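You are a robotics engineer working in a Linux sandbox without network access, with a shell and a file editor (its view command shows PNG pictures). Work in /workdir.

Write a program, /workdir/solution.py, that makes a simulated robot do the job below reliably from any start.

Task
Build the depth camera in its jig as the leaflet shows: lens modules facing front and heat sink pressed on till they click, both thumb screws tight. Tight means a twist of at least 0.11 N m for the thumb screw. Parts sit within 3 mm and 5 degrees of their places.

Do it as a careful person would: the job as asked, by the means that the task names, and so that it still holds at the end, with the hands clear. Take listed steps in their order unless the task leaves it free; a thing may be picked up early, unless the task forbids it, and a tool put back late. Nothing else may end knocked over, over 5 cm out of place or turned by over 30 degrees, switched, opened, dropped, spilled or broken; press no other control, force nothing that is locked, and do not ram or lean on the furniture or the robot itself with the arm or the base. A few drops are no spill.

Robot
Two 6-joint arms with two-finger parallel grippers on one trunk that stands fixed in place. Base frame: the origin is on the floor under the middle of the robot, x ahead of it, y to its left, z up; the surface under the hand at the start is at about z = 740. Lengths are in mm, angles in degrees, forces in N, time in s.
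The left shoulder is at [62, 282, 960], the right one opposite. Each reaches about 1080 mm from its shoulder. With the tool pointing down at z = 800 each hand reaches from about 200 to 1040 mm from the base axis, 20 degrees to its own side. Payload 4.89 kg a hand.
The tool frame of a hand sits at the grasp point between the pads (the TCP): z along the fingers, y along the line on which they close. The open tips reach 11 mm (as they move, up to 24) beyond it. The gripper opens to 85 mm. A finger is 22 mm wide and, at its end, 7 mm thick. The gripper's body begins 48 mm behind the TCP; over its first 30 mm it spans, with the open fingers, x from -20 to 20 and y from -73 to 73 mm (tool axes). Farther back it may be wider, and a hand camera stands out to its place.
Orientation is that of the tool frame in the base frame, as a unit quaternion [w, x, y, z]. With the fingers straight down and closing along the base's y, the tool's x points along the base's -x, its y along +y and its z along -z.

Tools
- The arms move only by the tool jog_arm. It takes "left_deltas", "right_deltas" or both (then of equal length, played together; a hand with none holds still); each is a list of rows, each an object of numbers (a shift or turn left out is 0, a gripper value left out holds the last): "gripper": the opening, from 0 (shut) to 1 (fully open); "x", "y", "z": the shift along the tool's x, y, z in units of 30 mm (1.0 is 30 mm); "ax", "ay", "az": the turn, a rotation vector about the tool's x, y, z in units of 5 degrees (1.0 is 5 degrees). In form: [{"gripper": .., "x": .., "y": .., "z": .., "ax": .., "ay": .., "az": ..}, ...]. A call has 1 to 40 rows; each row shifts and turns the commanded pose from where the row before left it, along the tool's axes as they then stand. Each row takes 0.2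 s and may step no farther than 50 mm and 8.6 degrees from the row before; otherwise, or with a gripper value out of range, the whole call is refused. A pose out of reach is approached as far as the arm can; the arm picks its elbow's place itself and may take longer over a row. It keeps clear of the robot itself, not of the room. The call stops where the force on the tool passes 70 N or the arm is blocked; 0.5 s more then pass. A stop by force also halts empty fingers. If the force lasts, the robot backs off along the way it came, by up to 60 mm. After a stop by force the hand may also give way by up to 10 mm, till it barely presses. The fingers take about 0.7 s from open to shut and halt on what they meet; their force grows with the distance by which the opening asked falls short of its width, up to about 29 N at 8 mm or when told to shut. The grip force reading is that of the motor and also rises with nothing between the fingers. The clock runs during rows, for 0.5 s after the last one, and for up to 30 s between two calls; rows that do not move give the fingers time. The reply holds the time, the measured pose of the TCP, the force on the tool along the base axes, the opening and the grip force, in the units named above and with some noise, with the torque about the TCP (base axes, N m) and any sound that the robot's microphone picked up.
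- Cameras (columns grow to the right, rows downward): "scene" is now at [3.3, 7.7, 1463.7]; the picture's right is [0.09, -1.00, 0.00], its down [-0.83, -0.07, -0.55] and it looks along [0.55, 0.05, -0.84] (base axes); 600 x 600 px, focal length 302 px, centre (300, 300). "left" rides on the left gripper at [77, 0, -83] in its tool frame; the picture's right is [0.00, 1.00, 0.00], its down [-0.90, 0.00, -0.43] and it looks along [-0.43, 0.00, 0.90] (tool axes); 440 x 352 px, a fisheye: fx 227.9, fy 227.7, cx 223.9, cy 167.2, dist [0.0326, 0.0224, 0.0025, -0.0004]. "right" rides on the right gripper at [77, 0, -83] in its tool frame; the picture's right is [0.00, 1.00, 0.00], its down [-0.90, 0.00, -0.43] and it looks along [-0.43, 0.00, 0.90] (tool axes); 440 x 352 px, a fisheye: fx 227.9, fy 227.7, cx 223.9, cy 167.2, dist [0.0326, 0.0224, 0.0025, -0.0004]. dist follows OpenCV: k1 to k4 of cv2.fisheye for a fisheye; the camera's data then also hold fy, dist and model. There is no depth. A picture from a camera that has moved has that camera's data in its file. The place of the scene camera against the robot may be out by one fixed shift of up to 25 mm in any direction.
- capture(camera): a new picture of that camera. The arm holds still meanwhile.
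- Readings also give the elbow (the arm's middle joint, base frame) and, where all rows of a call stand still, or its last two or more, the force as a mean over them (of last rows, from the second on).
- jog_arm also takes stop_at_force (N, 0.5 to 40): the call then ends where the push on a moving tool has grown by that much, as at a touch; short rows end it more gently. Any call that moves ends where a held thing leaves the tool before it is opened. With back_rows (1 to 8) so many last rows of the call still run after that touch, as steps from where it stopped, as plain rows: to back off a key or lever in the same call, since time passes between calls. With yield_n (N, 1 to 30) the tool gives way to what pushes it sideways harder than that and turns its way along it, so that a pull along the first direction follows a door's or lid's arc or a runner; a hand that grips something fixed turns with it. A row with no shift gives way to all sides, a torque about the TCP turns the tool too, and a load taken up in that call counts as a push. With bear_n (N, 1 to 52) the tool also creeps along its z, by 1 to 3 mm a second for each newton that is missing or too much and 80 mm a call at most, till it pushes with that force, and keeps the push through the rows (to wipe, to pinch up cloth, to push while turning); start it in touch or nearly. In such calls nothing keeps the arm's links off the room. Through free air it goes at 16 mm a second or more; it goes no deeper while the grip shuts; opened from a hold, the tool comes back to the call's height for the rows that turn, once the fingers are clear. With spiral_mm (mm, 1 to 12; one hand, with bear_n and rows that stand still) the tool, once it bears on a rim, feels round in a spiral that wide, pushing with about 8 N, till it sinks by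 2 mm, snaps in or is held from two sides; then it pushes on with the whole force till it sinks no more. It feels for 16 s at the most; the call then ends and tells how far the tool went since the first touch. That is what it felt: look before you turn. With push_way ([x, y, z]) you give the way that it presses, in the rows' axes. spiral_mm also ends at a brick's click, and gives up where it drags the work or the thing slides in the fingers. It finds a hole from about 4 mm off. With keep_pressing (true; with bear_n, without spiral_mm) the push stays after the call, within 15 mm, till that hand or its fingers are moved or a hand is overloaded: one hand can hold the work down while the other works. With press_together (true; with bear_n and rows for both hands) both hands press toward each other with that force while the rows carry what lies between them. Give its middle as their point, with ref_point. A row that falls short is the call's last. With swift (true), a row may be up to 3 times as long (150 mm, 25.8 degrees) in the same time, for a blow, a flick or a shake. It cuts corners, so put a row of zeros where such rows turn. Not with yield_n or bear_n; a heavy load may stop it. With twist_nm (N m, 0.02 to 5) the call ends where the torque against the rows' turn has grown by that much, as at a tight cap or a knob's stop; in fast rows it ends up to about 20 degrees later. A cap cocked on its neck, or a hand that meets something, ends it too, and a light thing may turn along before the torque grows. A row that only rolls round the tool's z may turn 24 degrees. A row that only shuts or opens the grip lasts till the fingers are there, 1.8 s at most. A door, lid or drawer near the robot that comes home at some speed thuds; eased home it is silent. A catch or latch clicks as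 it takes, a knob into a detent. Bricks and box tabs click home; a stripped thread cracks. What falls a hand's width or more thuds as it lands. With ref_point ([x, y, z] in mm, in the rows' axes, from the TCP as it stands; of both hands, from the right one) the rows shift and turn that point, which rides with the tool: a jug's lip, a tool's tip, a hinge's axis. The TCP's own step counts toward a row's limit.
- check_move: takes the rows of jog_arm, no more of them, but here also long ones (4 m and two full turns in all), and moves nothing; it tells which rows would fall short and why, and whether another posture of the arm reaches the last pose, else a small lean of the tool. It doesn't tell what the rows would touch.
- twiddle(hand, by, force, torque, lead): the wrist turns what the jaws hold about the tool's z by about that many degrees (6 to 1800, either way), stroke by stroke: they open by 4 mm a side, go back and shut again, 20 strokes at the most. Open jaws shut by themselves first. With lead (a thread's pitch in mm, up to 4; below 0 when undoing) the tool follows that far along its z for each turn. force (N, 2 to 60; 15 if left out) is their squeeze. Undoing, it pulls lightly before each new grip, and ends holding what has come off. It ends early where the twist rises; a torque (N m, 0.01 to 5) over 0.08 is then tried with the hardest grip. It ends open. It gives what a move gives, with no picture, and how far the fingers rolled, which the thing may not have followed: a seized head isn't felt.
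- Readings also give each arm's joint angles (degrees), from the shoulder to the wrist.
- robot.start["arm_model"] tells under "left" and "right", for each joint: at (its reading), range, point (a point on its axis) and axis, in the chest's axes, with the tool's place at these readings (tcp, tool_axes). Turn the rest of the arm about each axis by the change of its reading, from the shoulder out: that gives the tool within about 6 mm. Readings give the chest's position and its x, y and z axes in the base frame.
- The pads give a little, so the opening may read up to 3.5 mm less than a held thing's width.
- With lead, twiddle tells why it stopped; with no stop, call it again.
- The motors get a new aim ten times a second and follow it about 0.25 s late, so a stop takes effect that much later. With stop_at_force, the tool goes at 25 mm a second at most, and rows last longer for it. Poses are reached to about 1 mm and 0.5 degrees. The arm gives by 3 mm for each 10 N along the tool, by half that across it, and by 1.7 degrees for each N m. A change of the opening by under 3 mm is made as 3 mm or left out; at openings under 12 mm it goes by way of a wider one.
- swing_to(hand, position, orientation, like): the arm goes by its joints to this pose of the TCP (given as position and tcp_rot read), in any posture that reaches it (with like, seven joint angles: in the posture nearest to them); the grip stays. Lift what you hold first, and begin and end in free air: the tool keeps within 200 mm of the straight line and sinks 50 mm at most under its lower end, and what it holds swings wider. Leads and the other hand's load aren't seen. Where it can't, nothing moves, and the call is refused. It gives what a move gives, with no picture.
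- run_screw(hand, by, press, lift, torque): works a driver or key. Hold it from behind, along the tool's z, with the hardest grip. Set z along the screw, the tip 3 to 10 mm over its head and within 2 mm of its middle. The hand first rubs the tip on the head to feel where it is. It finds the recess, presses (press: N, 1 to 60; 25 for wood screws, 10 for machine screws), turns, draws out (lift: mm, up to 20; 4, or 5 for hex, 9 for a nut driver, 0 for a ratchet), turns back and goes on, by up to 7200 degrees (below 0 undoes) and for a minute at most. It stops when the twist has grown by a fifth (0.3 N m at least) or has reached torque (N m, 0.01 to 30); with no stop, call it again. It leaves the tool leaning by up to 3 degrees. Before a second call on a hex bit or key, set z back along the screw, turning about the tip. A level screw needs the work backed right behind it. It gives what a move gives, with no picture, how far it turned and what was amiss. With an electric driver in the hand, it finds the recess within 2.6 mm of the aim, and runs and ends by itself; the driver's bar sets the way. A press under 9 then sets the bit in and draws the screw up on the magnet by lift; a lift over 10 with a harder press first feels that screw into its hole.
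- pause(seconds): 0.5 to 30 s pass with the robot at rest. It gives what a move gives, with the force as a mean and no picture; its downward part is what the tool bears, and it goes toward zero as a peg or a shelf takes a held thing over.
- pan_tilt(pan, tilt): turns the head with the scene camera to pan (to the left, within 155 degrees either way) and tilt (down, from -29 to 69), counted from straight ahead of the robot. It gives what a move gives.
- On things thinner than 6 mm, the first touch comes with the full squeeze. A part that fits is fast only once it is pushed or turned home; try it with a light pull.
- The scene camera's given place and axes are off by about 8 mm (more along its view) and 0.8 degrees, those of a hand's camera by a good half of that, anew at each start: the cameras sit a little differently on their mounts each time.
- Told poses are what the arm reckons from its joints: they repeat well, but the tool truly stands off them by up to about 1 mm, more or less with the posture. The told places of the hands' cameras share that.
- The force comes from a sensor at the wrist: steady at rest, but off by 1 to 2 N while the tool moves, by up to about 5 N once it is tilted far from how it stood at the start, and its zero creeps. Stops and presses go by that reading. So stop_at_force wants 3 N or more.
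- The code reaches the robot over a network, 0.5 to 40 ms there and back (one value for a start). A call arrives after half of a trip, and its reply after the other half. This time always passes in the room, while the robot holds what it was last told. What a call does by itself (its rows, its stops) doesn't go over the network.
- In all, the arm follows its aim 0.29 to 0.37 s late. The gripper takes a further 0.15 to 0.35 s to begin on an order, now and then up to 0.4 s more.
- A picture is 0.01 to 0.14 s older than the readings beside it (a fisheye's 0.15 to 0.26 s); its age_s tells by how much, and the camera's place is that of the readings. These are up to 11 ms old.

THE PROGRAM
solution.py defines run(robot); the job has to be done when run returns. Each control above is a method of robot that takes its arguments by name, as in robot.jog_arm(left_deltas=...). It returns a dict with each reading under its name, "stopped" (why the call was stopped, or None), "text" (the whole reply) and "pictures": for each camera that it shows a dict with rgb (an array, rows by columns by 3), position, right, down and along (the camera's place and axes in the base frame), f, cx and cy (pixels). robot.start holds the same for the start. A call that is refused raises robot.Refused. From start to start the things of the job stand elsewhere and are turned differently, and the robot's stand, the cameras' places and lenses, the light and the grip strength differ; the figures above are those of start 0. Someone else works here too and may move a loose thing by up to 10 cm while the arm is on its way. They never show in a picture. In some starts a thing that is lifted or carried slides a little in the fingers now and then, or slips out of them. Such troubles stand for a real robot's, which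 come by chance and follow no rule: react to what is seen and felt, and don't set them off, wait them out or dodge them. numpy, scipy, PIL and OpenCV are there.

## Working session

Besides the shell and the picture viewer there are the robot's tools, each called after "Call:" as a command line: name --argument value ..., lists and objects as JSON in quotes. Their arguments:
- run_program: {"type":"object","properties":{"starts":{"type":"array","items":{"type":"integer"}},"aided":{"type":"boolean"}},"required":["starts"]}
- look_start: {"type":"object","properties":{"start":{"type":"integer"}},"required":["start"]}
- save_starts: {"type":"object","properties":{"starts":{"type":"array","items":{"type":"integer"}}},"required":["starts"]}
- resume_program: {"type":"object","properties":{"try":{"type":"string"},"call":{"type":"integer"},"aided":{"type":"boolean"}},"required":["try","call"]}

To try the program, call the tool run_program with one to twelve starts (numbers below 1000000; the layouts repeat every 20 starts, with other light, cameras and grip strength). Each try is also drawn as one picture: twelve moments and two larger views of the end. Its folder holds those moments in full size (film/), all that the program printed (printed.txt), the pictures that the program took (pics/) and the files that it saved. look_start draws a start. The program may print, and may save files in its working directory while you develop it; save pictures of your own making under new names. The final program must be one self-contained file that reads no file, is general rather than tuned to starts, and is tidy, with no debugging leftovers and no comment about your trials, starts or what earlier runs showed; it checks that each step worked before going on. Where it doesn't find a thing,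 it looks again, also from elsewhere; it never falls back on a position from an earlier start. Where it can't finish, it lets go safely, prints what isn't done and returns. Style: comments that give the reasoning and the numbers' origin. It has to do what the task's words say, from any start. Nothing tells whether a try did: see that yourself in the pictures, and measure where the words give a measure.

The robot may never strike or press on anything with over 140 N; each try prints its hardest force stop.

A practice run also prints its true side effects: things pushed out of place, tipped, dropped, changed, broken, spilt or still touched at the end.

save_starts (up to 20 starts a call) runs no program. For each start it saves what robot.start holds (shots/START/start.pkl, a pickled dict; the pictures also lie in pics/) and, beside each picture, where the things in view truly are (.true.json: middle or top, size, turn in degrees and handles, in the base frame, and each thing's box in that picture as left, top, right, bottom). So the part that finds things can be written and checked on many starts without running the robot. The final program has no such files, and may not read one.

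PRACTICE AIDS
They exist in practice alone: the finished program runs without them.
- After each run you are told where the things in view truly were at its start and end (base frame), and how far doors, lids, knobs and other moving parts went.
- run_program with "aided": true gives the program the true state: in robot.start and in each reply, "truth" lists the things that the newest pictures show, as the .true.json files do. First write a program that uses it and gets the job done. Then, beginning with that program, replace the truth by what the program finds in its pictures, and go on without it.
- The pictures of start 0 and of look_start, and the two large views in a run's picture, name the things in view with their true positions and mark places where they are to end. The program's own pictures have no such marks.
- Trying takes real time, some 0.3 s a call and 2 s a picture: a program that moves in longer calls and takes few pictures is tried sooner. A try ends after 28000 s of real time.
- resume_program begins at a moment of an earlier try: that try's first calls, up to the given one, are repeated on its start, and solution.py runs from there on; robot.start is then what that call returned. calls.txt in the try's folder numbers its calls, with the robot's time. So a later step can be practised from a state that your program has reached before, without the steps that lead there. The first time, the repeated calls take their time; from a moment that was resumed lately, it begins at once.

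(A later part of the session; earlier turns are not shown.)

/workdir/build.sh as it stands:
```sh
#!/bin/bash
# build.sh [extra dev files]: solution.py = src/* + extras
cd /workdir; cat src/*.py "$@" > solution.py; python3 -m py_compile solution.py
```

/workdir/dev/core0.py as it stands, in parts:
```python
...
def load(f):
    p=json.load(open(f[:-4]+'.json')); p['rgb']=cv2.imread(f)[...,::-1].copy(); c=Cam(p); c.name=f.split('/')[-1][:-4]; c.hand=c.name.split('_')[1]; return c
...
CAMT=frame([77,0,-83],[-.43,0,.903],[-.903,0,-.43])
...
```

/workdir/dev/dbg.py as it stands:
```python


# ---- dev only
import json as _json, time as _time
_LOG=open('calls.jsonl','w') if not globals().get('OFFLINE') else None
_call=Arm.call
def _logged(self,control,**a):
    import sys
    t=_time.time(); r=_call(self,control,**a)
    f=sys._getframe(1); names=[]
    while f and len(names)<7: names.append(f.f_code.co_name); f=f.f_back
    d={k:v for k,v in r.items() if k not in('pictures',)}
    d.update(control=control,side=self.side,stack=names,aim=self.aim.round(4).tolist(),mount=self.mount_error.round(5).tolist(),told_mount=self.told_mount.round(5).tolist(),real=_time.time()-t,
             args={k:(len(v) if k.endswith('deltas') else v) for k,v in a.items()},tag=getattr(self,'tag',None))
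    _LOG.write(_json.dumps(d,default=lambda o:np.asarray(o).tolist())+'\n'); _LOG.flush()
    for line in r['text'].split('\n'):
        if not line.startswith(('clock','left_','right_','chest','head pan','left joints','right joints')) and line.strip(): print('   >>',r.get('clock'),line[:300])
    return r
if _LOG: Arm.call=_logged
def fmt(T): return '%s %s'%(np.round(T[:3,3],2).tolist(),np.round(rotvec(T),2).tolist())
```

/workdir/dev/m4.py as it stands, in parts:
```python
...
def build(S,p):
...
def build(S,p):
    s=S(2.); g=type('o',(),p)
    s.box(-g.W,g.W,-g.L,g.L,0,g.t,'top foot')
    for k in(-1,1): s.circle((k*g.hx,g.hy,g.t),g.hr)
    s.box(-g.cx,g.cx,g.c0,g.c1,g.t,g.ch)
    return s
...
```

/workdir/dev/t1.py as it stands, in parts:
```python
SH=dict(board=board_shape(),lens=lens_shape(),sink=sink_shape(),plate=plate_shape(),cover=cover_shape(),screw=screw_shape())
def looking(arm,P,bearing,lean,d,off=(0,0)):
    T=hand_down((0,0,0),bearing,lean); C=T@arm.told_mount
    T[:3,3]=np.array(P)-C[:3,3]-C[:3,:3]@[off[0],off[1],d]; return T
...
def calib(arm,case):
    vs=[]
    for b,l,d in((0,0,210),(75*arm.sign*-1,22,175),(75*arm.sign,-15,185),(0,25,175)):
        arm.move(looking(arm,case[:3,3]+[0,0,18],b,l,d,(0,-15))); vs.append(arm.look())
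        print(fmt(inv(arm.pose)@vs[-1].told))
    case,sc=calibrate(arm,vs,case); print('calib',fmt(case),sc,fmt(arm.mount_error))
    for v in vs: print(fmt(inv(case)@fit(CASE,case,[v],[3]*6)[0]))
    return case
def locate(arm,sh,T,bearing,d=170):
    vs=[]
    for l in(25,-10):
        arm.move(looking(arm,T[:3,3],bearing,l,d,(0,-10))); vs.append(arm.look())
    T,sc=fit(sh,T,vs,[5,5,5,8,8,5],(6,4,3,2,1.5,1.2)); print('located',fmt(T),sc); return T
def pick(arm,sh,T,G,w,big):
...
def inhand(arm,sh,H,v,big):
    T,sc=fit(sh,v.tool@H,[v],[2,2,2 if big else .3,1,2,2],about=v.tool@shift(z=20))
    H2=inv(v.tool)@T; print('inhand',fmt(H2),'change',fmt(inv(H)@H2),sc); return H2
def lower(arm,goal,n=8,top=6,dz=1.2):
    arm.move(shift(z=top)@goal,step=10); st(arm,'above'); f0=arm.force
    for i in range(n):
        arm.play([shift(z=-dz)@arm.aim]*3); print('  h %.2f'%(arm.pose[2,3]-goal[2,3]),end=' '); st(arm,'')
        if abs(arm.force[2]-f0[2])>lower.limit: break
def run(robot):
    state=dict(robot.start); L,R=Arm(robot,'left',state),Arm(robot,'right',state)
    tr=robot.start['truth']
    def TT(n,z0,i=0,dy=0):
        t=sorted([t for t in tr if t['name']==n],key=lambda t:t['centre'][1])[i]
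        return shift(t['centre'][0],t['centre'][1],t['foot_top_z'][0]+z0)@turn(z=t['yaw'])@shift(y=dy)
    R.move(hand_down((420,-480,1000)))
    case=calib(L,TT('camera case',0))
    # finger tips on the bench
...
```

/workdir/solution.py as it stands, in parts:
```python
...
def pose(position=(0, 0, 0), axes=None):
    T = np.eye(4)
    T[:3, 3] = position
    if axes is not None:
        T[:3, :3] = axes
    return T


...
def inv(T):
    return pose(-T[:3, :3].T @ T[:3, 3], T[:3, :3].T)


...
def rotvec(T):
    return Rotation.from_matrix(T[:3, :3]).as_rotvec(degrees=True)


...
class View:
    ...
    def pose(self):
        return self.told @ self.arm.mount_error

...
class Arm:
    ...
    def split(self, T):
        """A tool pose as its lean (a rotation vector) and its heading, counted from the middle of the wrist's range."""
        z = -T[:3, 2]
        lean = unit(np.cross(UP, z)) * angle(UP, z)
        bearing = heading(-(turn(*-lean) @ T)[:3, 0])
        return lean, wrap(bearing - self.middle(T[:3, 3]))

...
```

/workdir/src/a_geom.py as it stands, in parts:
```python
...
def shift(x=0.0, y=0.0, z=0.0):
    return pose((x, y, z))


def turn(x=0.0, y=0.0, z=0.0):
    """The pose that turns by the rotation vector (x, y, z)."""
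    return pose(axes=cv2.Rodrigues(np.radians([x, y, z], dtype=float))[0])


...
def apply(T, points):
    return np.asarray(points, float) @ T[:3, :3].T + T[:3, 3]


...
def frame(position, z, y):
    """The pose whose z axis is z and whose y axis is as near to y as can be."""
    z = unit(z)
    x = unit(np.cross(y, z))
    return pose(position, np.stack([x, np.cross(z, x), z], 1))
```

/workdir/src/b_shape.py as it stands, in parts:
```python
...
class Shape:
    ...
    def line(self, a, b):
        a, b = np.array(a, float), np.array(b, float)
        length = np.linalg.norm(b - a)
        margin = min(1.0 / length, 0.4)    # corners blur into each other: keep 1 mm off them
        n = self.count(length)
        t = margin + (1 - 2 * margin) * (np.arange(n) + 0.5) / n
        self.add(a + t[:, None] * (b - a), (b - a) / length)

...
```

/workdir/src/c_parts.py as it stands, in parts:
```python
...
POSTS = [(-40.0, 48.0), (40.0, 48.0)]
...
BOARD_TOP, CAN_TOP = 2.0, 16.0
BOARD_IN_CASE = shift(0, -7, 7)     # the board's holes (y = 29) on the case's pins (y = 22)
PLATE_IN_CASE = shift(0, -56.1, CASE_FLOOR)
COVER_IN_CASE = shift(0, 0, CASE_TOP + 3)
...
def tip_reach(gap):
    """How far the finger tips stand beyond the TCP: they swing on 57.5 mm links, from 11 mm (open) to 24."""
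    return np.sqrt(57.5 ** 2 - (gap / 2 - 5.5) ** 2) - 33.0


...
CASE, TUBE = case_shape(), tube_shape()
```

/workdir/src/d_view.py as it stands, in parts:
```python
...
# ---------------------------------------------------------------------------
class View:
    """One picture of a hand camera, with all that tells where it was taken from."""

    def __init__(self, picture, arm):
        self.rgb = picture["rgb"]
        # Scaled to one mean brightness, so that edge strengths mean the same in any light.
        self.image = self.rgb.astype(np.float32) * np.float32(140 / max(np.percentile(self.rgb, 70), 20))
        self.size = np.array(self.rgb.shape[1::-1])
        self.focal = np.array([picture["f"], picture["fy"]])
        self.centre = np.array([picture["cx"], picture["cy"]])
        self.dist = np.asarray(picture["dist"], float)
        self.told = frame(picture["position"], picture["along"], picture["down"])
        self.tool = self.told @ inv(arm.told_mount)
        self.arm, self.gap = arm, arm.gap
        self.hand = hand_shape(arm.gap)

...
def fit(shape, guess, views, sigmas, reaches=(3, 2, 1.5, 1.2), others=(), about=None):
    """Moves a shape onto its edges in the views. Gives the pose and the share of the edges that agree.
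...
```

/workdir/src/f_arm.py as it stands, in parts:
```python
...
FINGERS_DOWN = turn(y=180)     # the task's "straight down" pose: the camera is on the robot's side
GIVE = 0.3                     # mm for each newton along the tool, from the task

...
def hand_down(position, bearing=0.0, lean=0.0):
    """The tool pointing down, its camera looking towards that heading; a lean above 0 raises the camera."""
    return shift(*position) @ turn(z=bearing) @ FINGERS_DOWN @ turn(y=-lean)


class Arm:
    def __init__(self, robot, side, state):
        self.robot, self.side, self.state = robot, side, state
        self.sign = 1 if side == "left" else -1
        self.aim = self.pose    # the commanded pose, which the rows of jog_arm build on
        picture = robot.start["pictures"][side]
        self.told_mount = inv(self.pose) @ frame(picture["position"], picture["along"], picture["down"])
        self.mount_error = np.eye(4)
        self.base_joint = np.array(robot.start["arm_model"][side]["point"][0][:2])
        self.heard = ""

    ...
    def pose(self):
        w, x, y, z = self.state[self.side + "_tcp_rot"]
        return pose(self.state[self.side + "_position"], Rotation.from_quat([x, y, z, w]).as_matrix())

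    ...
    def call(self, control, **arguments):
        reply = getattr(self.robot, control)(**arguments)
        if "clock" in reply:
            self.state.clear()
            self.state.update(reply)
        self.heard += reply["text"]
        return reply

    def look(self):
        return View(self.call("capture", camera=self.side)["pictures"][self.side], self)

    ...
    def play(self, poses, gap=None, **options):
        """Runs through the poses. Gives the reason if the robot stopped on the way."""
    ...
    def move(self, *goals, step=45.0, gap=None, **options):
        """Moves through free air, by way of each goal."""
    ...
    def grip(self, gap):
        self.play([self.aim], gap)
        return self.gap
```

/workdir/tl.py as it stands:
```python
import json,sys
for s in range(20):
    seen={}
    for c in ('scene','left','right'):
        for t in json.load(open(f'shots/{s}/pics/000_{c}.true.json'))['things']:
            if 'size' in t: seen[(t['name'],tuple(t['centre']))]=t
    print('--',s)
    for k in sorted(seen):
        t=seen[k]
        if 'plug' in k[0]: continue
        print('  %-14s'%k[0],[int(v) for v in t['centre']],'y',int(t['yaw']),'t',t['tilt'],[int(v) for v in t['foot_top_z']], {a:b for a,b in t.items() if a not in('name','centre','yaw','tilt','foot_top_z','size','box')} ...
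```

```bash
cd /workdir
cat > dev/logs.py <<'E'
import json,glob,sys,numpy as np,cv2
def calls(run): return [json.loads(l) for l in open(run+'/calls.jsonl')]
def caps(run):
    C=[c for c in calls(run) if c['control']=='capture']
    F=[f for f in sorted(glob.glob(run+'/pics/*.png'),key=lambda f:int(f.split('/')[-1].split('_')[0])) if not f.split('/')[-1].startswith('000_')]
    return list(zip(C,F[len(F)-len(C):]))
E
python3 - <<'E'
exec(open('dev/core0.py').read()); exec(open('dev/logs.py').read())
run='runs/006_start19'
C=calls(run)
for k in('capture','jog_arm'): print(k,sum(c['real'] for c in C if c['control']==k),sum(c['control']==k for c in C))
print([c['text'] for c in C if c['control']=='capture'][0], [c for c in C if c['control']=='capture'][0].keys())
last=None; F=[f for c,f in caps(run)]; i=0
for c in C:
    if c['control']=='capture':
        cam=load(F[i]); i+=1; w,x,y,z=last['left_tcp_rot']; T=pose(last['left_position'],Rotation.from_quat([x,y,z,w]).as_matrix())
        t=cam.told@inv(CAMT)
        if i%2: print(np.round(T[:3,3]),np.round(t[:3,3]-T[:3,3],2),rotvec(inv(T)@t).round(2))
    else: last=c
E
```

```text
capture 39.30827784538269 32
jog_arm 254.6187081336975 139
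taken dict_keys(['stopped', 'text', 'taken', 'truth', 'control', 'side', 'stack', 'aim', 'mount', 'told_mount', 'real', 'args', 'tag'])
[595. -70. 880.] [ 0.68 -0.12  0.58] [ 0.05 -0.06 -0.03]
[604. -38. 853.] [ 0.92 -0.07  0.39] [ 0.03 -0.02  0.05]
[504. 125. 826.] [ 0.66 -0.06  0.44] [ 0.03 -0.09 -0.09]
[518. 130. 830.] [ 0.83 -0.43  0.63] [-0.02 -0.16 -0.01]
[592. -70. 834.] [ 0.44 -0.1   0.43] [ 0.01  0.03 -0.01]
[613. -71. 834.] [ 0.58 -0.3   0.4 ] [ 0.1   0.03 -0.02]
[442.  85. 807.] [ 0.2  -0.5   0.55] [-0.06 -0.05 -0.01]
[440. 113. 846.] [ 0.26 -0.54  0.53] [-0.02 -0.16 -0.1 ]
[443. 190. 811.] [ 0.69 -0.2   0.77] [-0.02 -0.08  0.07]
[442. 178. 821.] [ 0.48 -0.13  0.39] [-0.05 -0.18  0.03]
[ 559. -100.  822.] [ 0.68 -0.69  0.43] [-0.04 -0.06 -0.02]
[444. 215. 807.] [ 0.38 -0.33  0.47] [-0.04 -0.13 -0.01]
[442. 243. 846.] [ 0.65 -0.04  0.51] [-0.03  0.02 -0.01]
[532. 243. 812.] [ 0.52 -0.29  0.7 ] [ 0.12 -0.14 -0.04]
[545. 242. 818.] [ 0.92 -0.09  0.49] [ 0.07 -0.05 -0.05]
[615. -70. 821.] [ 0.75 -0.17  0.48] [-0.01 -0.12 -0.06]
```

```bash
cd /workdir; python3 - <<'E'
import re
p='src/f_arm.py'; s=open(p).read()
s=s.replace("FINGERS_DOWN @ turn(y=-lean)","FINGERS_DOWN @ turn(y=lean)")
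s=s.replace('''        self.aim = self.pose    # the commanded pose, which the rows of jog_arm build on
        picture = robot.start["pictures"][side]
        self.told_mount = inv(self.pose) @ frame(picture["position"], picture["along"], picture["down"])
        self.mount_error = np.eye(4)
''','''        # The TCP's reading stands off the camera's told place by a fixed fraction of a mm. The camera's counts.
        told = robot.start["pictures"][side]
        self.bias = (frame(told["position"], told["along"], told["down"]) @ inv(MOUNT))[:3, 3] - state[side + "_position"]
        self.aim = self.pose    # the commanded pose, which the rows of jog_arm build on
        self.mount_error = np.eye(4)
''')
s=s.replace('pose(self.state[self.side + "_position"], Rot','pose(self.state[self.side + "_position"] + self.bias, Rot')
s=s.replace("GIVE = 0.3                     # mm for each newton along the tool, from the task","GIVE = 0.5                     # mm that the arm gives for each newton, as measured when it presses down")
open(p,'w').write(s)
p='src/d_view.py'; s=open(p).read()
s=s.replace("inv(arm.told_mount)","inv(MOUNT)").replace("class View:","MOUNT = frame((77, 0, -83), (-0.430, 0, 0.903), (-0.903, 0, -0.430))    # a hand's camera in its tool frame\n\n\nclass View:")
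open(p,'w').write(s)
p='src/c_parts.py'; s=open(p).read()
s=s.replace("shift(0, -7, 7) ","shift(0, -7, 8) ")
open(p,'w').write(s)
p='dev/dbg.py'; s=open(p).read()
s=s.replace("told_mount=self.told_mount.round(5).tolist(),","gap=self.gap,").replace("and line.strip():","and line.strip() and line!='taken':")
s+='''
class Resumed:
    def __init__(s,robot):
        s.r=robot; st=dict(robot.start)
        if 'arm_model' not in st:
            st=dict(robot.pause(seconds=.5)); st['pictures']={}; tr={}
            for c in('scene','left','right'):
                r=robot.capture(camera=c); st['pictures'][c]=r['pictures'][c]
                for t in r.get('truth',[]): tr[t['name'],str(t.get('centre'))]=t
            st['truth']=list(tr.values())
            st['arm_model']={h:{'point':[[60,y,0]]} for h,y in(('left',420),('right',-420))}
        s.start=st
    def __getattr__(s,n): return getattr(s.r,n)
'''
open(p,'w').write(s)
s=open('dev/t1.py').read()
s=s[:s.index('def run(')].replace('arm.told_mount','MOUNT').replace("((0,0,210),(75*arm.sign*-1,22,175),(75*arm.sign,-15,185),(0,25,175))","((0,0,210),(75*arm.sign*-1,-20,175),(75*arm.sign,20,185),(0,-25,175))").replace("for l in(25,-10)","for l in(-22,12)").replace("        print(fmt(inv(arm.pose)@vs[-1].told))\n","")
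open('dev/tl.py','w').write(s)
E
cat > dev/t2.py <<'E'
def run(robot):
    robot=Resumed(robot)
    state=dict(robot.start); L,R=Arm(robot,'left',state),Arm(robot,'right',state)
    L.move(hand_down((420,480,1000)))
    case=calib(R,shift(595,-70,750)@turn(z=-90))
    def best(T,G):
        return G@turn(z=180) if R.split(T@G)[1]**2>R.split(T@G@turn(z=180))[1]**2 else G
    # plate
    sh=SH['plate']; T=locate(R,sh,shift(463,-279,745)@turn(z=-82),8,170)
    G=best(T,shift(0,0,31.2-6.5+tip_reach(4))@FINGERS_DOWN)
    H=pick(R,sh,T,G,4,False); H=inhand(R,sh,H,R.look(),False)
    R.move(shift(z=70)@case@PLATE_IN_CASE@inv(H),shift(z=42)@case@PLATE_IN_CASE@inv(H)); v=R.look()
    H=inhand(R,sh,H,v,False)
    c2,sc=fit(CASE,case,[v],[1,1,.5,.1,.1,.3],others=[(sh,v.tool@H)]); print('case',fmt(inv(case)@c2),sc)
    lower.limit=6; lower(R,c2@PLATE_IN_CASE@inv(H),n=14,top=33,dz=2.7)
    R.play([shift(z=1.5)@R.aim]*2); R.grip(14); R.move(shift(z=60)@R.aim,step=15)
    R.move(R.aim,gap=85)
    T=locate(R,sh,case@PLATE_IN_CASE,0,170); print('plate in case',fmt(inv(case)@T))
    # cover
    sh=SH['cover']; R.move(shift(z=40)@R.aim)
    T=locate(R,sh,shift(641.8,-247.75,750.7)@turn(-.54,5,7),60,190)
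    G=best(T,shift(0,-2,2.5+tip_reach(15))@turn(z=90)@FINGERS_DOWN)
    H=pick(R,sh,T,G,15,True); H=inhand(R,sh,H,R.look(),True)
    R.move(shift(z=60)@case@COVER_IN_CASE@inv(H))
    # look at the cover's underside with the other hand
    L.move(looking(L,case[:3,3]+[0,0,85],-90,-60,260)); L.look(); L.move(hand_down((420,480,1000)))
    R.move(shift(z=30)@case@COVER_IN_CASE@inv(H)); v=R.look()
    H=inhand(R,sh,H,v,True)
    c2,sc=fit(CASE,case,[v],[1,1,.5,.1,.1,.3],others=[(sh,v.tool@H)]); print('case',fmt(inv(case)@c2),sc)
    lower.limit=8; lower(R,c2@COVER_IN_CASE@inv(H),n=10,top=8,dz=1.5)
    R.play([shift(z=3)@R.aim]*2); R.grip(26); R.move(shift(z=60)@R.aim,step=15); R.move(R.aim,gap=85)
    cov=locate(R,sh,case@COVER_IN_CASE,0,180); print('cover in case',fmt(inv(case)@cov))
    # first screw
    sh=SH['screw']; R.move(shift(z=40)@R.aim)
    T=locate(R,sh,shift(552,-373,761),0,160); T=shift(*T[:3,3])
    G=shift(z=3+tip_reach(18))@FINGERS_DOWN
    H=pick(R,sh,T,G,18,False); H=inhand(R,sh,H,R.look(),False)
    seat=shift(*apply(cov,(*POSTS[1],0)))
    R.move(shift(z=70)@seat@inv(H),shift(z=30)@seat@inv(H)); v=R.look(); H=inhand(R,sh,H,v,False)
    c2,sc=fit(SH['cover'],cov,[v],[1,1,.3,.1,.1,.3],others=[(sh,v.tool@H)]); print('cover',fmt(inv(cov)@c2),sc)
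    seat=shift(*apply(c2,(*POSTS[1],0)))
    goal=hand_down(seat[:3,3]-(FINGERS_DOWN@H)[:3,3])
    lower.limit=5; lower(R,goal,n=10,top=12,dz=1.5)
    for i in range(3):
        r=R.call('twiddle',hand='right',by=720,force=15,torque=.16,lead=.8); R.aim=R.pose; st(R,'twiddled'); print('h',R.pose[2,3]-goal[2,3], r['stopped'],{k:v for k,v in r.items() if not k.startswith(('left','chest','text','truth'))})
        R.look()
E
./build.sh dev/dbg.py dev/tl.py dev/t2.py; tail -3 runs/006*/calls.txt
```

```text
169 234.2 s jog_arm
170 236.1 s jog_arm
171 236.1 s capture
```

Call:
resume_program --try "runs/006_start19" --call 170 --aided true

```text
start 19: the program crashed; ended at 236 s after 0 calls; force stops 0; side effects: none; picture: runs/007_start19/film.png
truly, at the start (base frame, mm): circuit board middle [522.0, 133.0, 761.0], turned 118.0 degrees; face plate middle [463.0, -279.0, 761.0], turned -82.0 degrees; camera cover middle [642.0, -247.0, 754.0], turned 7.0 degrees; lens module middle [439.0, 113.0, 754.0], turned -91.0 degrees; lens module middle [441.0, 243.0, 754.0], turned -91.0 degrees; lens module middle [440.0, 178.0, 754.0], turned -91.0 degrees; heat sink middle [544.0, 242.0, 754.0], turned -91.0 degrees; thumb screw middle [552.0, -373.0, 763.0], turned 98.0 degrees; thumb screw middle [637.0, -365.0, 754.0], turned 96.0 degrees; parts pad middle [542.0, -298.0, 750.0], turned -82.0 degrees; camera case middle [595.0, -70.0, 768.0], turned -90.0 degrees; parts pad middle [503.0, 177.0, 746.0], turned -91.0 degrees; treat box lid flap middle [560.0, -489.0, 741.0], turned to 0.0 degrees (shut 90.0, open 0.0); black plug middle [530.0, 409.0, 746.0], turned -90.0 degrees; camera leaflet middle [831.0, 7.0, 873.0], turned -86.0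 degrees; treat box lid middle [560.0, -590.0, 741.0], turned to 0.0 degrees (shut 90.0, open 0.0)
truly, at the end (base frame, mm): circuit board middle [588.0, -69.0, 766.0], turned -90.0 degrees; face plate middle [463.0, -279.0, 761.0], turned -82.0 degrees; camera cover middle [642.0, -247.0, 754.0], turned 7.0 degrees; lens module middle [558.0, -39.0, 770.0], turned -89.0 degrees; lens module middle [558.0, -69.0, 770.0], turned -91.0 degrees; lens module middle [558.0, -99.0, 770.0], turned -91.0 degrees; heat sink middle [615.0, -69.0, 770.0], turned -90.0 degrees; thumb screw middle [552.0, -373.0, 763.0], turned 98.0 degrees; thumb screw middle [637.0, -365.0, 754.0], turned 96.0 degrees; camera case middle [595.0, -70.0, 768.0], turned -90.0 degrees; camera leaflet middle [831.0, 7.0, 873.0], turned -86.0 degrees; parts pad middle [542.0, -298.0, 750.0], turned -82.0 degrees; parts pad middle [503.0, 177.0, 746.0], turned -91.0 degrees; treat box left lid wing middle [449.0, -587.0, 741.0], turned to 0.0 degrees (shut 90.0, open 0.0); treat box lid flap middle [560.0, -489.0, 741.0], turned to 0.0 degrees (shut 90.0, open 0.0); treat box lid middle [560.0, -590.0, 741.0], turned to 0.0 degrees (shut 90.0, open 0.0)
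truly, parts that move: treat box lid flap turns from 90 (shut) to 0 (open) degrees: 0 at the start, 0 to 0 on the way, 0 at the end; treat box lid turns from 90 (shut) to 0 (open) degrees: 0 at the start, 0 to 0 on the way, 0 at the end; treat box left lid wing turns from 90 (shut) to 0 (open) degrees: 0 at the start, 0 to 0 on the way, 0 at the end; treat box left back ear turns from 90 (shut) to 0 (open) degrees: 0 at the start, 0 to 0 on the way, 0 at the end; treat box back wall turns from 90 (shut) to 0 (open) degrees: -0 at the start, -0 to -0 on the way, -0 at the end
Traceback (most recent call last):
  File "solution.py", line 659, in run
    state=dict(robot.start); L,R=Arm(robot,'left',state),Arm(robot,'right',state)
                                 ~~~^^^^^^^^^^^^^^^^^^^^
  File "solution.py", line 502, in __init__
    told = robot.start["pictures"][side]
           ~~~~~~~~~~~~~~~~~~~~~~~^^^^^^
KeyError: 'left'
```

```bash
cd /workdir; ls runs/; head -120 runs/007*/printed.txt | cut -c1-260
```

```text
002_start1
003_start3
004_start19
005_start19
006_start19
007_start19
Traceback (most recent call last):
  File "solution.py", line 659, in run
    state=dict(robot.start); L,R=Arm(robot,'left',state),Arm(robot,'right',state)
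                                 ~~~^^^^^^^^^^^^^^^^^^^^
  File "solution.py", line 502, in __init__
    told = robot.start["pictures"][side]
           ~~~~~~~~~~~~~~~~~~~~~~~^^^^^^
KeyError: 'left'
```

```bash
cd /workdir; sed -i "s/if 'arm_model' not in st:/if len(st.get('pictures',{}))<3:/" dev/dbg.py; ./build.sh dev/dbg.py dev/tl.py dev/t2.py
```

```text
(no output)
```

Call:
resume_program --try "runs/006_start19" --call 170 --aided true

```text
start 19: the program ran to its end; ended at 526 s after 95 calls; force stops 0; side effects: none; picture: runs/008_start19/film.png
truly, at the start (base frame, mm): circuit board middle [522.0, 133.0, 761.0], turned 118.0 degrees; face plate middle [463.0, -279.0, 761.0], turned -82.0 degrees; camera cover middle [642.0, -247.0, 754.0], turned 7.0 degrees; lens module middle [439.0, 113.0, 754.0], turned -91.0 degrees; lens module middle [441.0, 243.0, 754.0], turned -91.0 degrees; lens module middle [440.0, 178.0, 754.0], turned -91.0 degrees; heat sink middle [544.0, 242.0, 754.0], turned -91.0 degrees; thumb screw middle [552.0, -373.0, 763.0], turned 98.0 degrees; thumb screw middle [637.0, -365.0, 754.0], turned 96.0 degrees; parts pad middle [542.0, -298.0, 750.0], turned -82.0 degrees; camera case middle [595.0, -70.0, 768.0], turned -90.0 degrees; parts pad middle [503.0, 177.0, 746.0], turned -91.0 degrees; treat box lid flap middle [560.0, -489.0, 741.0], turned to 0.0 degrees (shut 90.0, open 0.0); black plug middle [530.0, 409.0, 746.0], turned -90.0 degrees; camera leaflet middle [831.0, 7.0, 873.0], turned -86.0 degrees; treat box lid middle [560.0, -590.0, 741.0], turned to 0.0 degrees (shut 90.0, open 0.0)
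truly, at the end (base frame, mm): circuit board middle [588.0, -70.0, 766.0], turned -91.0 degrees; face plate middle [539.0, -71.0, 770.0], turned -90.0 degrees; camera cover middle [594.0, -71.0, 793.0], turned -90.0 degrees; lens module middle [558.0, -69.0, 770.0], turned -91.0 degrees; lens module middle [558.0, -99.0, 770.0], turned -92.0 degrees; heat sink middle [615.0, -70.0, 770.0], turned -90.0 degrees; thumb screw middle [643.0, -110.0, 792.0], turned -146.0 degrees; thumb screw middle [636.0, -365.0, 754.0], turned 96.0 degrees; camera case middle [595.0, -70.0, 768.0], turned -90.0 degrees; camera leaflet middle [831.0, 7.0, 873.0], turned -86.0 degrees; parts pad middle [541.0, -298.0, 750.0], turned -82.0 degrees; black lead middle [437.0, 455.0, 743.0]; black plug middle [530.0, 501.0, 746.0], turned -90.0 degrees; green plug middle [530.0, 540.0, 746.0], turned -90.0 degrees; black plug middle [530.0, 409.0, 746.0], turned -90.0 degrees; parts pad middle [503.0, 177.0, 746.0], turned -91.0 degrees
truly, parts that move: treat box lid flap turns from 90 (shut) to 0 (open) degrees: 0 at the start, 0 to 0 on the way, 0 at the end; treat box lid turns from 90 (shut) to 0 (open) degrees: 0 at the start, 0 to 0 on the way, 0 at the end; treat box left lid wing turns from 90 (shut) to 0 (open) degrees: 0 at the start, 0 to 0 on the way, 0 at the end; treat box left back ear turns from 90 (shut) to 0 (open) degrees: 0 at the start, 0 to 0 on the way, 0 at the end; treat box back wall turns from 90 (shut) to 0 (open) degrees: -0 at the start, -0 to -0 on the way, -0 at the end; treat box right lid wing turns from 90 (shut) to 0 (open) degrees: 0 at the start, 0 to 0 on the way, 0 at the end
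 aimz 823.61 dxy [0.1 0.1] F [-0.47 -0.84 -0.37] gap 17.6 29.9
  h 4.56  z 821.81 aimz 822.11 dxy [-0.2  0.1] F [-0.45 -0.71 -0.59] gap 17.6 29.7
  h 4.16  z 821.41 aimz 820.61 dxy [0.  0.2] F [-1.36 -1.08  2.73] gap 17.6 30.3
  h 4.16  z 821.41 aimz 819.11 dxy [0.1 0.3] F [-1.47 -1.16  4.09] gap 17.6 30.2
  h 3.36  z 820.61 aimz 817.61 dxy [1.8 0.8] F [ 0.42 -0.07  6.47] gap 17.6 29.7
   >> 425.4 fingers rolled: 720.0
   >> 425.4 strokes: 6
twiddled z 819.71 aimz 819.71 dxy [0. 0.] F [-0.66 -0.66 -0.77] gap 26.4 0.1
h 2.4602312120396164 None {'stopped': None, 'clock': 425.4, 'right_position': [643.3, -110.2, 820.0], 'right_tcp_rot': [0.001, 0.001, 1.0, -0.003], 'right_ft_force': [-1.0, -0.5, -0.7], 'right_mean force': [-0.66, -0.66, -0.77], 'right_torque': [0.07, -0.15, -0.02], 'right_finger_gap': 26.4, 'right_finger_force': 0.1, 'right_joint angles': [16.4, 34.8, 0.0, 94.3, 129.1, 90.3, 16.5], 'right_elbow': [291.0, -345.0, 1309.0], 'head pan, tilt': [-4.3, 52.4], 'fingers rolled': 720.0, 'strokes': 6, 'pictures': {}}
   >> 476.8 fingers rolled: 720.0
   >> 476.8 strokes: 6
twiddled z 817.71 aimz 817.71 dxy [0. 0.] F [-1.44 -0.34 -0.55] gap 27.6 0.2
h 0.46023121203961637 None {'stopped': None, 'clock': 476.8, 'right_position': [643.4, -110.3, 818.0], 'right_tcp_rot': [0.005, 0.001, 1.0, -0.004], 'right_ft_force': [-1.7, -0.3, -0.6], 'right_mean force': [-1.44, -0.34, -0.55], 'right_torque': [0.05, -0.24, 0.0], 'right_finger_gap': 27.6, 'right_finger_force': 0.2, 'right_joint angles': [16.5, 34.9, 0.0, 94.6, 129.9, 90.7, 16.6], 'right_elbow': [291.0, -343.9, 1309.0], 'head pan, tilt': [-4.3, 52.4], 'fingers rolled': 720.0, 'strokes': 6, 'pictures': {}}
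   >> 525.7 fingers rolled: 596.0
   >> 525.7 strokes: 6
   >> 525.7 stopped: the twist at the wrist rose to the torque asked for
twiddled z 817.21 aimz 817.21 dxy [0. 0.] F [-1.09 -0.22 -0.8 ] gap 26.4 0.0
h -0.039768787960383634 the twist at the wrist rose to the torque asked for {'stopped': 'the twist at the wrist rose to the torque asked for', 'clock': 525.7, 'right_position': [643.0, -110.2, 817.5], 'right_tcp_rot': [0.007, 0.214, 0.977, -0.007], 'right_ft_force': [-1.0, -0.3, -0.9], 'right_mean force': [-1.09, -0.22, -0.8], 'right_torque': [0.04, -0.15, 0.0], 'right_finger_gap': 26.4, 'right_finger_force': 0.0, 'right_joint angles': [16.7, 35.0, 0.0, 94.5, 129.9, 91.1, 41.4], 'right_elbow': [291.0, -342.9, 1307.9], 'head pan, tilt': [-4.3, 52.4], 'fingers rolled': 596.0, 'strokes': 6, 'pictures': {}}
```

```bash
cd /workdir; head -100 runs/008*/printed.txt | cut -c1-200
```

```text
calib [595.27, -69.8, 749.42] [0.05, -0.19, -89.75] 0.8140551885560318 [-0.47, -1.96, 2.58] [-0.24, 0.67, -0.58]
[0.07, 0.05, 0.16] [-0.05, 0.11, 0.04]
[0.16, -0.01, 0.03] [-0.08, -0.14, 0.01]
[-0.06, 0.04, -0.36] [0.07, 0.09, -0.0]
[-0.05, -0.17, 0.22] [-0.02, 0.0, 0.02]
located [461.35, -279.53, 744.75] [-3.87, 3.09, -82.02] 0.6528999083649637
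hover [0.06, 0.17, -0.01] [0.15, 0.02, 0.0] 0.7647869584168995
down z 793.91 aimz 793.91 dxy [0. 0.] F [-0.73 -0.16 -1.09] gap 20.0 0.0
gripped z 794.01 aimz 793.91 dxy [0.1 0. ] F [-0.72 -0.22 -0.94] gap 4.0 25.9
lifted z 863.51 aimz 863.68 dxy [0.29 0.37] F [-1.08 -0.64 -0.86] gap 4.0 26.0
inhand [0.38, 0.38, 49.36] [0.36, -179.56, 2.1] change [-0.88, 0.01, 0.03] [1.58, 0.49, -0.54] 0.7466079398708494
inhand [0.92, 0.72, 49.37] [-1.1, -179.7, 1.36] change [-0.54, 0.34, -0.03] [-0.47, -0.12, 0.93] 0.8065558509512201
case [-0.01, 0.18, 0.22] [0.01, 0.01, 0.01] 0.8739859136924785
above z 836.11 aimz 835.86 dxy [ 0.2 -0.2] F [-0.55 -0.6  -0.78] gap 4.0 26.1
  h 31.65  z 834.51 aimz 833.16 dxy [ 0.5 -0.2] F [-1.21 -0.29  2.48] gap 4.0 26.0
  h 30.95  z 833.81 aimz 830.46 dxy [0.8 0.1] F [-0.32  1.03  8.45] gap 4.0 26.0
located [539.78, -69.78, 749.82] [-1.54, -0.71, -89.74] 0.549576169034032
plate in case [-0.26, -55.49, 0.55] [-0.69, -1.35, 0.01]
located [641.73, -247.28, 750.59] [-0.57, 5.22, 7.11] 0.8482577665717016
hover [0.02, -0.43, 0.2] [0.14, -0.06, 0.15] 0.8703119026573017
down z 777.11 aimz 777.11 dxy [0. 0.] F [-0.97 -0.88 -0.52] gap 30.8 0.0
gripped z 777.31 aimz 777.11 dxy [0.1 0.1] F [-0.97 -0.53 -0.19] gap 16.0 30.3
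lifted z 847.41 aimz 847.41 dxy [0. 0.] F [-0.66 -0.61 -1.42] gap 16.0 30.2
inhand [3.3, 0.5, 26.14] [127.82, 126.12, -0.54] change [-0.28, 0.46, 0.4] [-0.37, -0.43, 0.64] 0.5502165835823655
inhand [4.06, 0.28, 27.86] [-127.41, -126.44, 1.53] change [-0.22, 0.77, -1.73] [1.1, 0.2, -0.33] 0.3870525491373504
case [0.65, -0.35, -0.02] [0.03, 0.0, 0.1] 0.7498364296729653
above z 824.61 aimz 824.61 dxy [0. 0.] F [-0.39 -0.75 -0.71] gap 16.0 30.2
  h 6.98  z 823.31 aimz 823.11 dxy [ 0.2 -0.1] F [-0.43 -0.3  -0.82] gap 16.0 29.9
  h 6.48  z 822.81 aimz 821.61 dxy [0.4 0.1] F [-0.74 -0.31  1.64] gap 16.0 29.6
  h 5.78  z 822.11 aimz 820.11 dxy [0.4 0.4] F [-1.63 -0.73  3.8 ] gap 16.0 29.7
  h 4.88  z 821.21 aimz 818.61 dxy [0.5 0.4] F [-1.54 -0.35  5.2 ] gap 16.0 29.9
  h 4.78  z 821.11 aimz 817.11 dxy [0.5 0.5] F [-0.02 -1.25  9.08] gap 16.0 30.2
located [593.69, -70.12, 789.38] [0.12, -0.07, -89.53] 0.8024583971208351
cover in case [0.38, -1.47, 39.96] [-0.04, 0.12, 0.22]
located [552.11, -372.63, 760.06] [1.53, -5.12, 0.0] 0.705906816835476
hover [-1.03, -0.34, -0.05] [0.0, -0.02, -0.0] 0.5913870377471341
down z 787.61 aimz 787.40 dxy [-0.05 -0.05] F [-0.68 -0.47  0.28] gap 34.5 0.1
gripped z 787.61 aimz 787.40 dxy [-0.05 -0.05] F [-0.93 -0.6   0.34] gap 17.6 29.8
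lifted z 858.01 aimz 858.01 dxy [0. 0.] F [-1.32 -0.74 -0.6 ] gap 17.6 30.0
inhand [-0.89, 0.33, 27.62] [-0.72, 179.88, 0.35] change [0.77, 0.4, -0.02] [0.0, 0.02, 0.0] 0.3739592647884153
inhand [-1.41, 0.5, 27.63] [-0.72, 179.81, 0.4] change [0.52, 0.18, -0.02] [-0.03, -0.07, -0.0] 0.3499683623632407
cover [0.37, -0.18, 0.19] [-0.02, 0.03, 0.01] 0.8141088078728379
above z 829.61 aimz 829.61 dxy [0. 0.] F [-0.98 -0.11 -0.5 ] gap 17.6 30.3
  h 10.06  z 827.31 aimz 828.11 dxy [0.1 0.2] F [-0.74 -0.39 -0.34] gap 17.6 29.6
  h 9.06  z 826.31 aimz 826.61 dxy [0.3 0.1] F [-0.64 -0.61 -0.17] gap 17.6 29.9
  h 8.06  z 825.31 aimz 825.11 dxy [0. 0.] F [-0.72 -0.74 -0.29] gap 17.6 29.6
  h 5.86  z 823.11 aimz 823.61 dxy [0.1 0.1] F [-0.47 -0.84 -0.37] gap 17.6 29.9
  h 4.56  z 821.81 aimz 822.11 dxy [-0.2  0.1] F [-0.45 -0.71 -0.59] gap 17.6 29.7
  h 4.16  z 821.41 aimz 820.61 dxy [0.  0.2] F [-1.36 -1.08  2.73] gap 17.6 30.3
  h 4.16  z 821.41 aimz 819.11 dxy [0.1 0.3] F [-1.47 -1.16  4.09] gap 17.6 30.2
  h 3.36  z 820.61 aimz 817.61 dxy [1.8 0.8] F [ 0.42 -0.07  6.47] gap 17.6 29.7
   >> 425.4 fingers rolled: 720.0
   >> 425.4 strokes: 6
twiddled z 819.71 aimz 819.71 dxy [0. 0.] F [-0.66 -0.66 -0.77] gap 26.4 0.1
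h 2.4602312120396164 None {'stopped': None, 'clock': 425.4, 'right_position': [643.3, -110.2, 820.0], 'right_tcp_rot': [0.001, 0.001, 1.0, -0.003], 'right_ft_force': [-1.0, -0.5, -0.7], 'right_mean fo
   >> 476.8 fingers rolled: 720.0
   >> 476.8 strokes: 6
twiddled z 817.71 aimz 817.71 dxy [0. 0.] F [-1.44 -0.34 -0.55] gap 27.6 0.2
h 0.46023121203961637 None {'stopped': None, 'clock': 476.8, 'right_position': [643.4, -110.3, 818.0], 'right_tcp_rot': [0.005, 0.001, 1.0, -0.004], 'right_ft_force': [-1.7, -0.3, -0.6], 'right_mean f
   >> 525.7 fingers rolled: 596.0
   >> 525.7 strokes: 6
   >> 525.7 stopped: the twist at the wrist rose to the torque asked for
twiddled z 817.21 aimz 817.21 dxy [0. 0.] F [-1.09 -0.22 -0.8 ] gap 26.4 0.0
h -0.039768787960383634 the twist at the wrist rose to the torque asked for {'stopped': 'the twist at the wrist rose to the torque asked for', 'clock': 525.7, 'right_position': [643.0, -110.2, 817.5],
```

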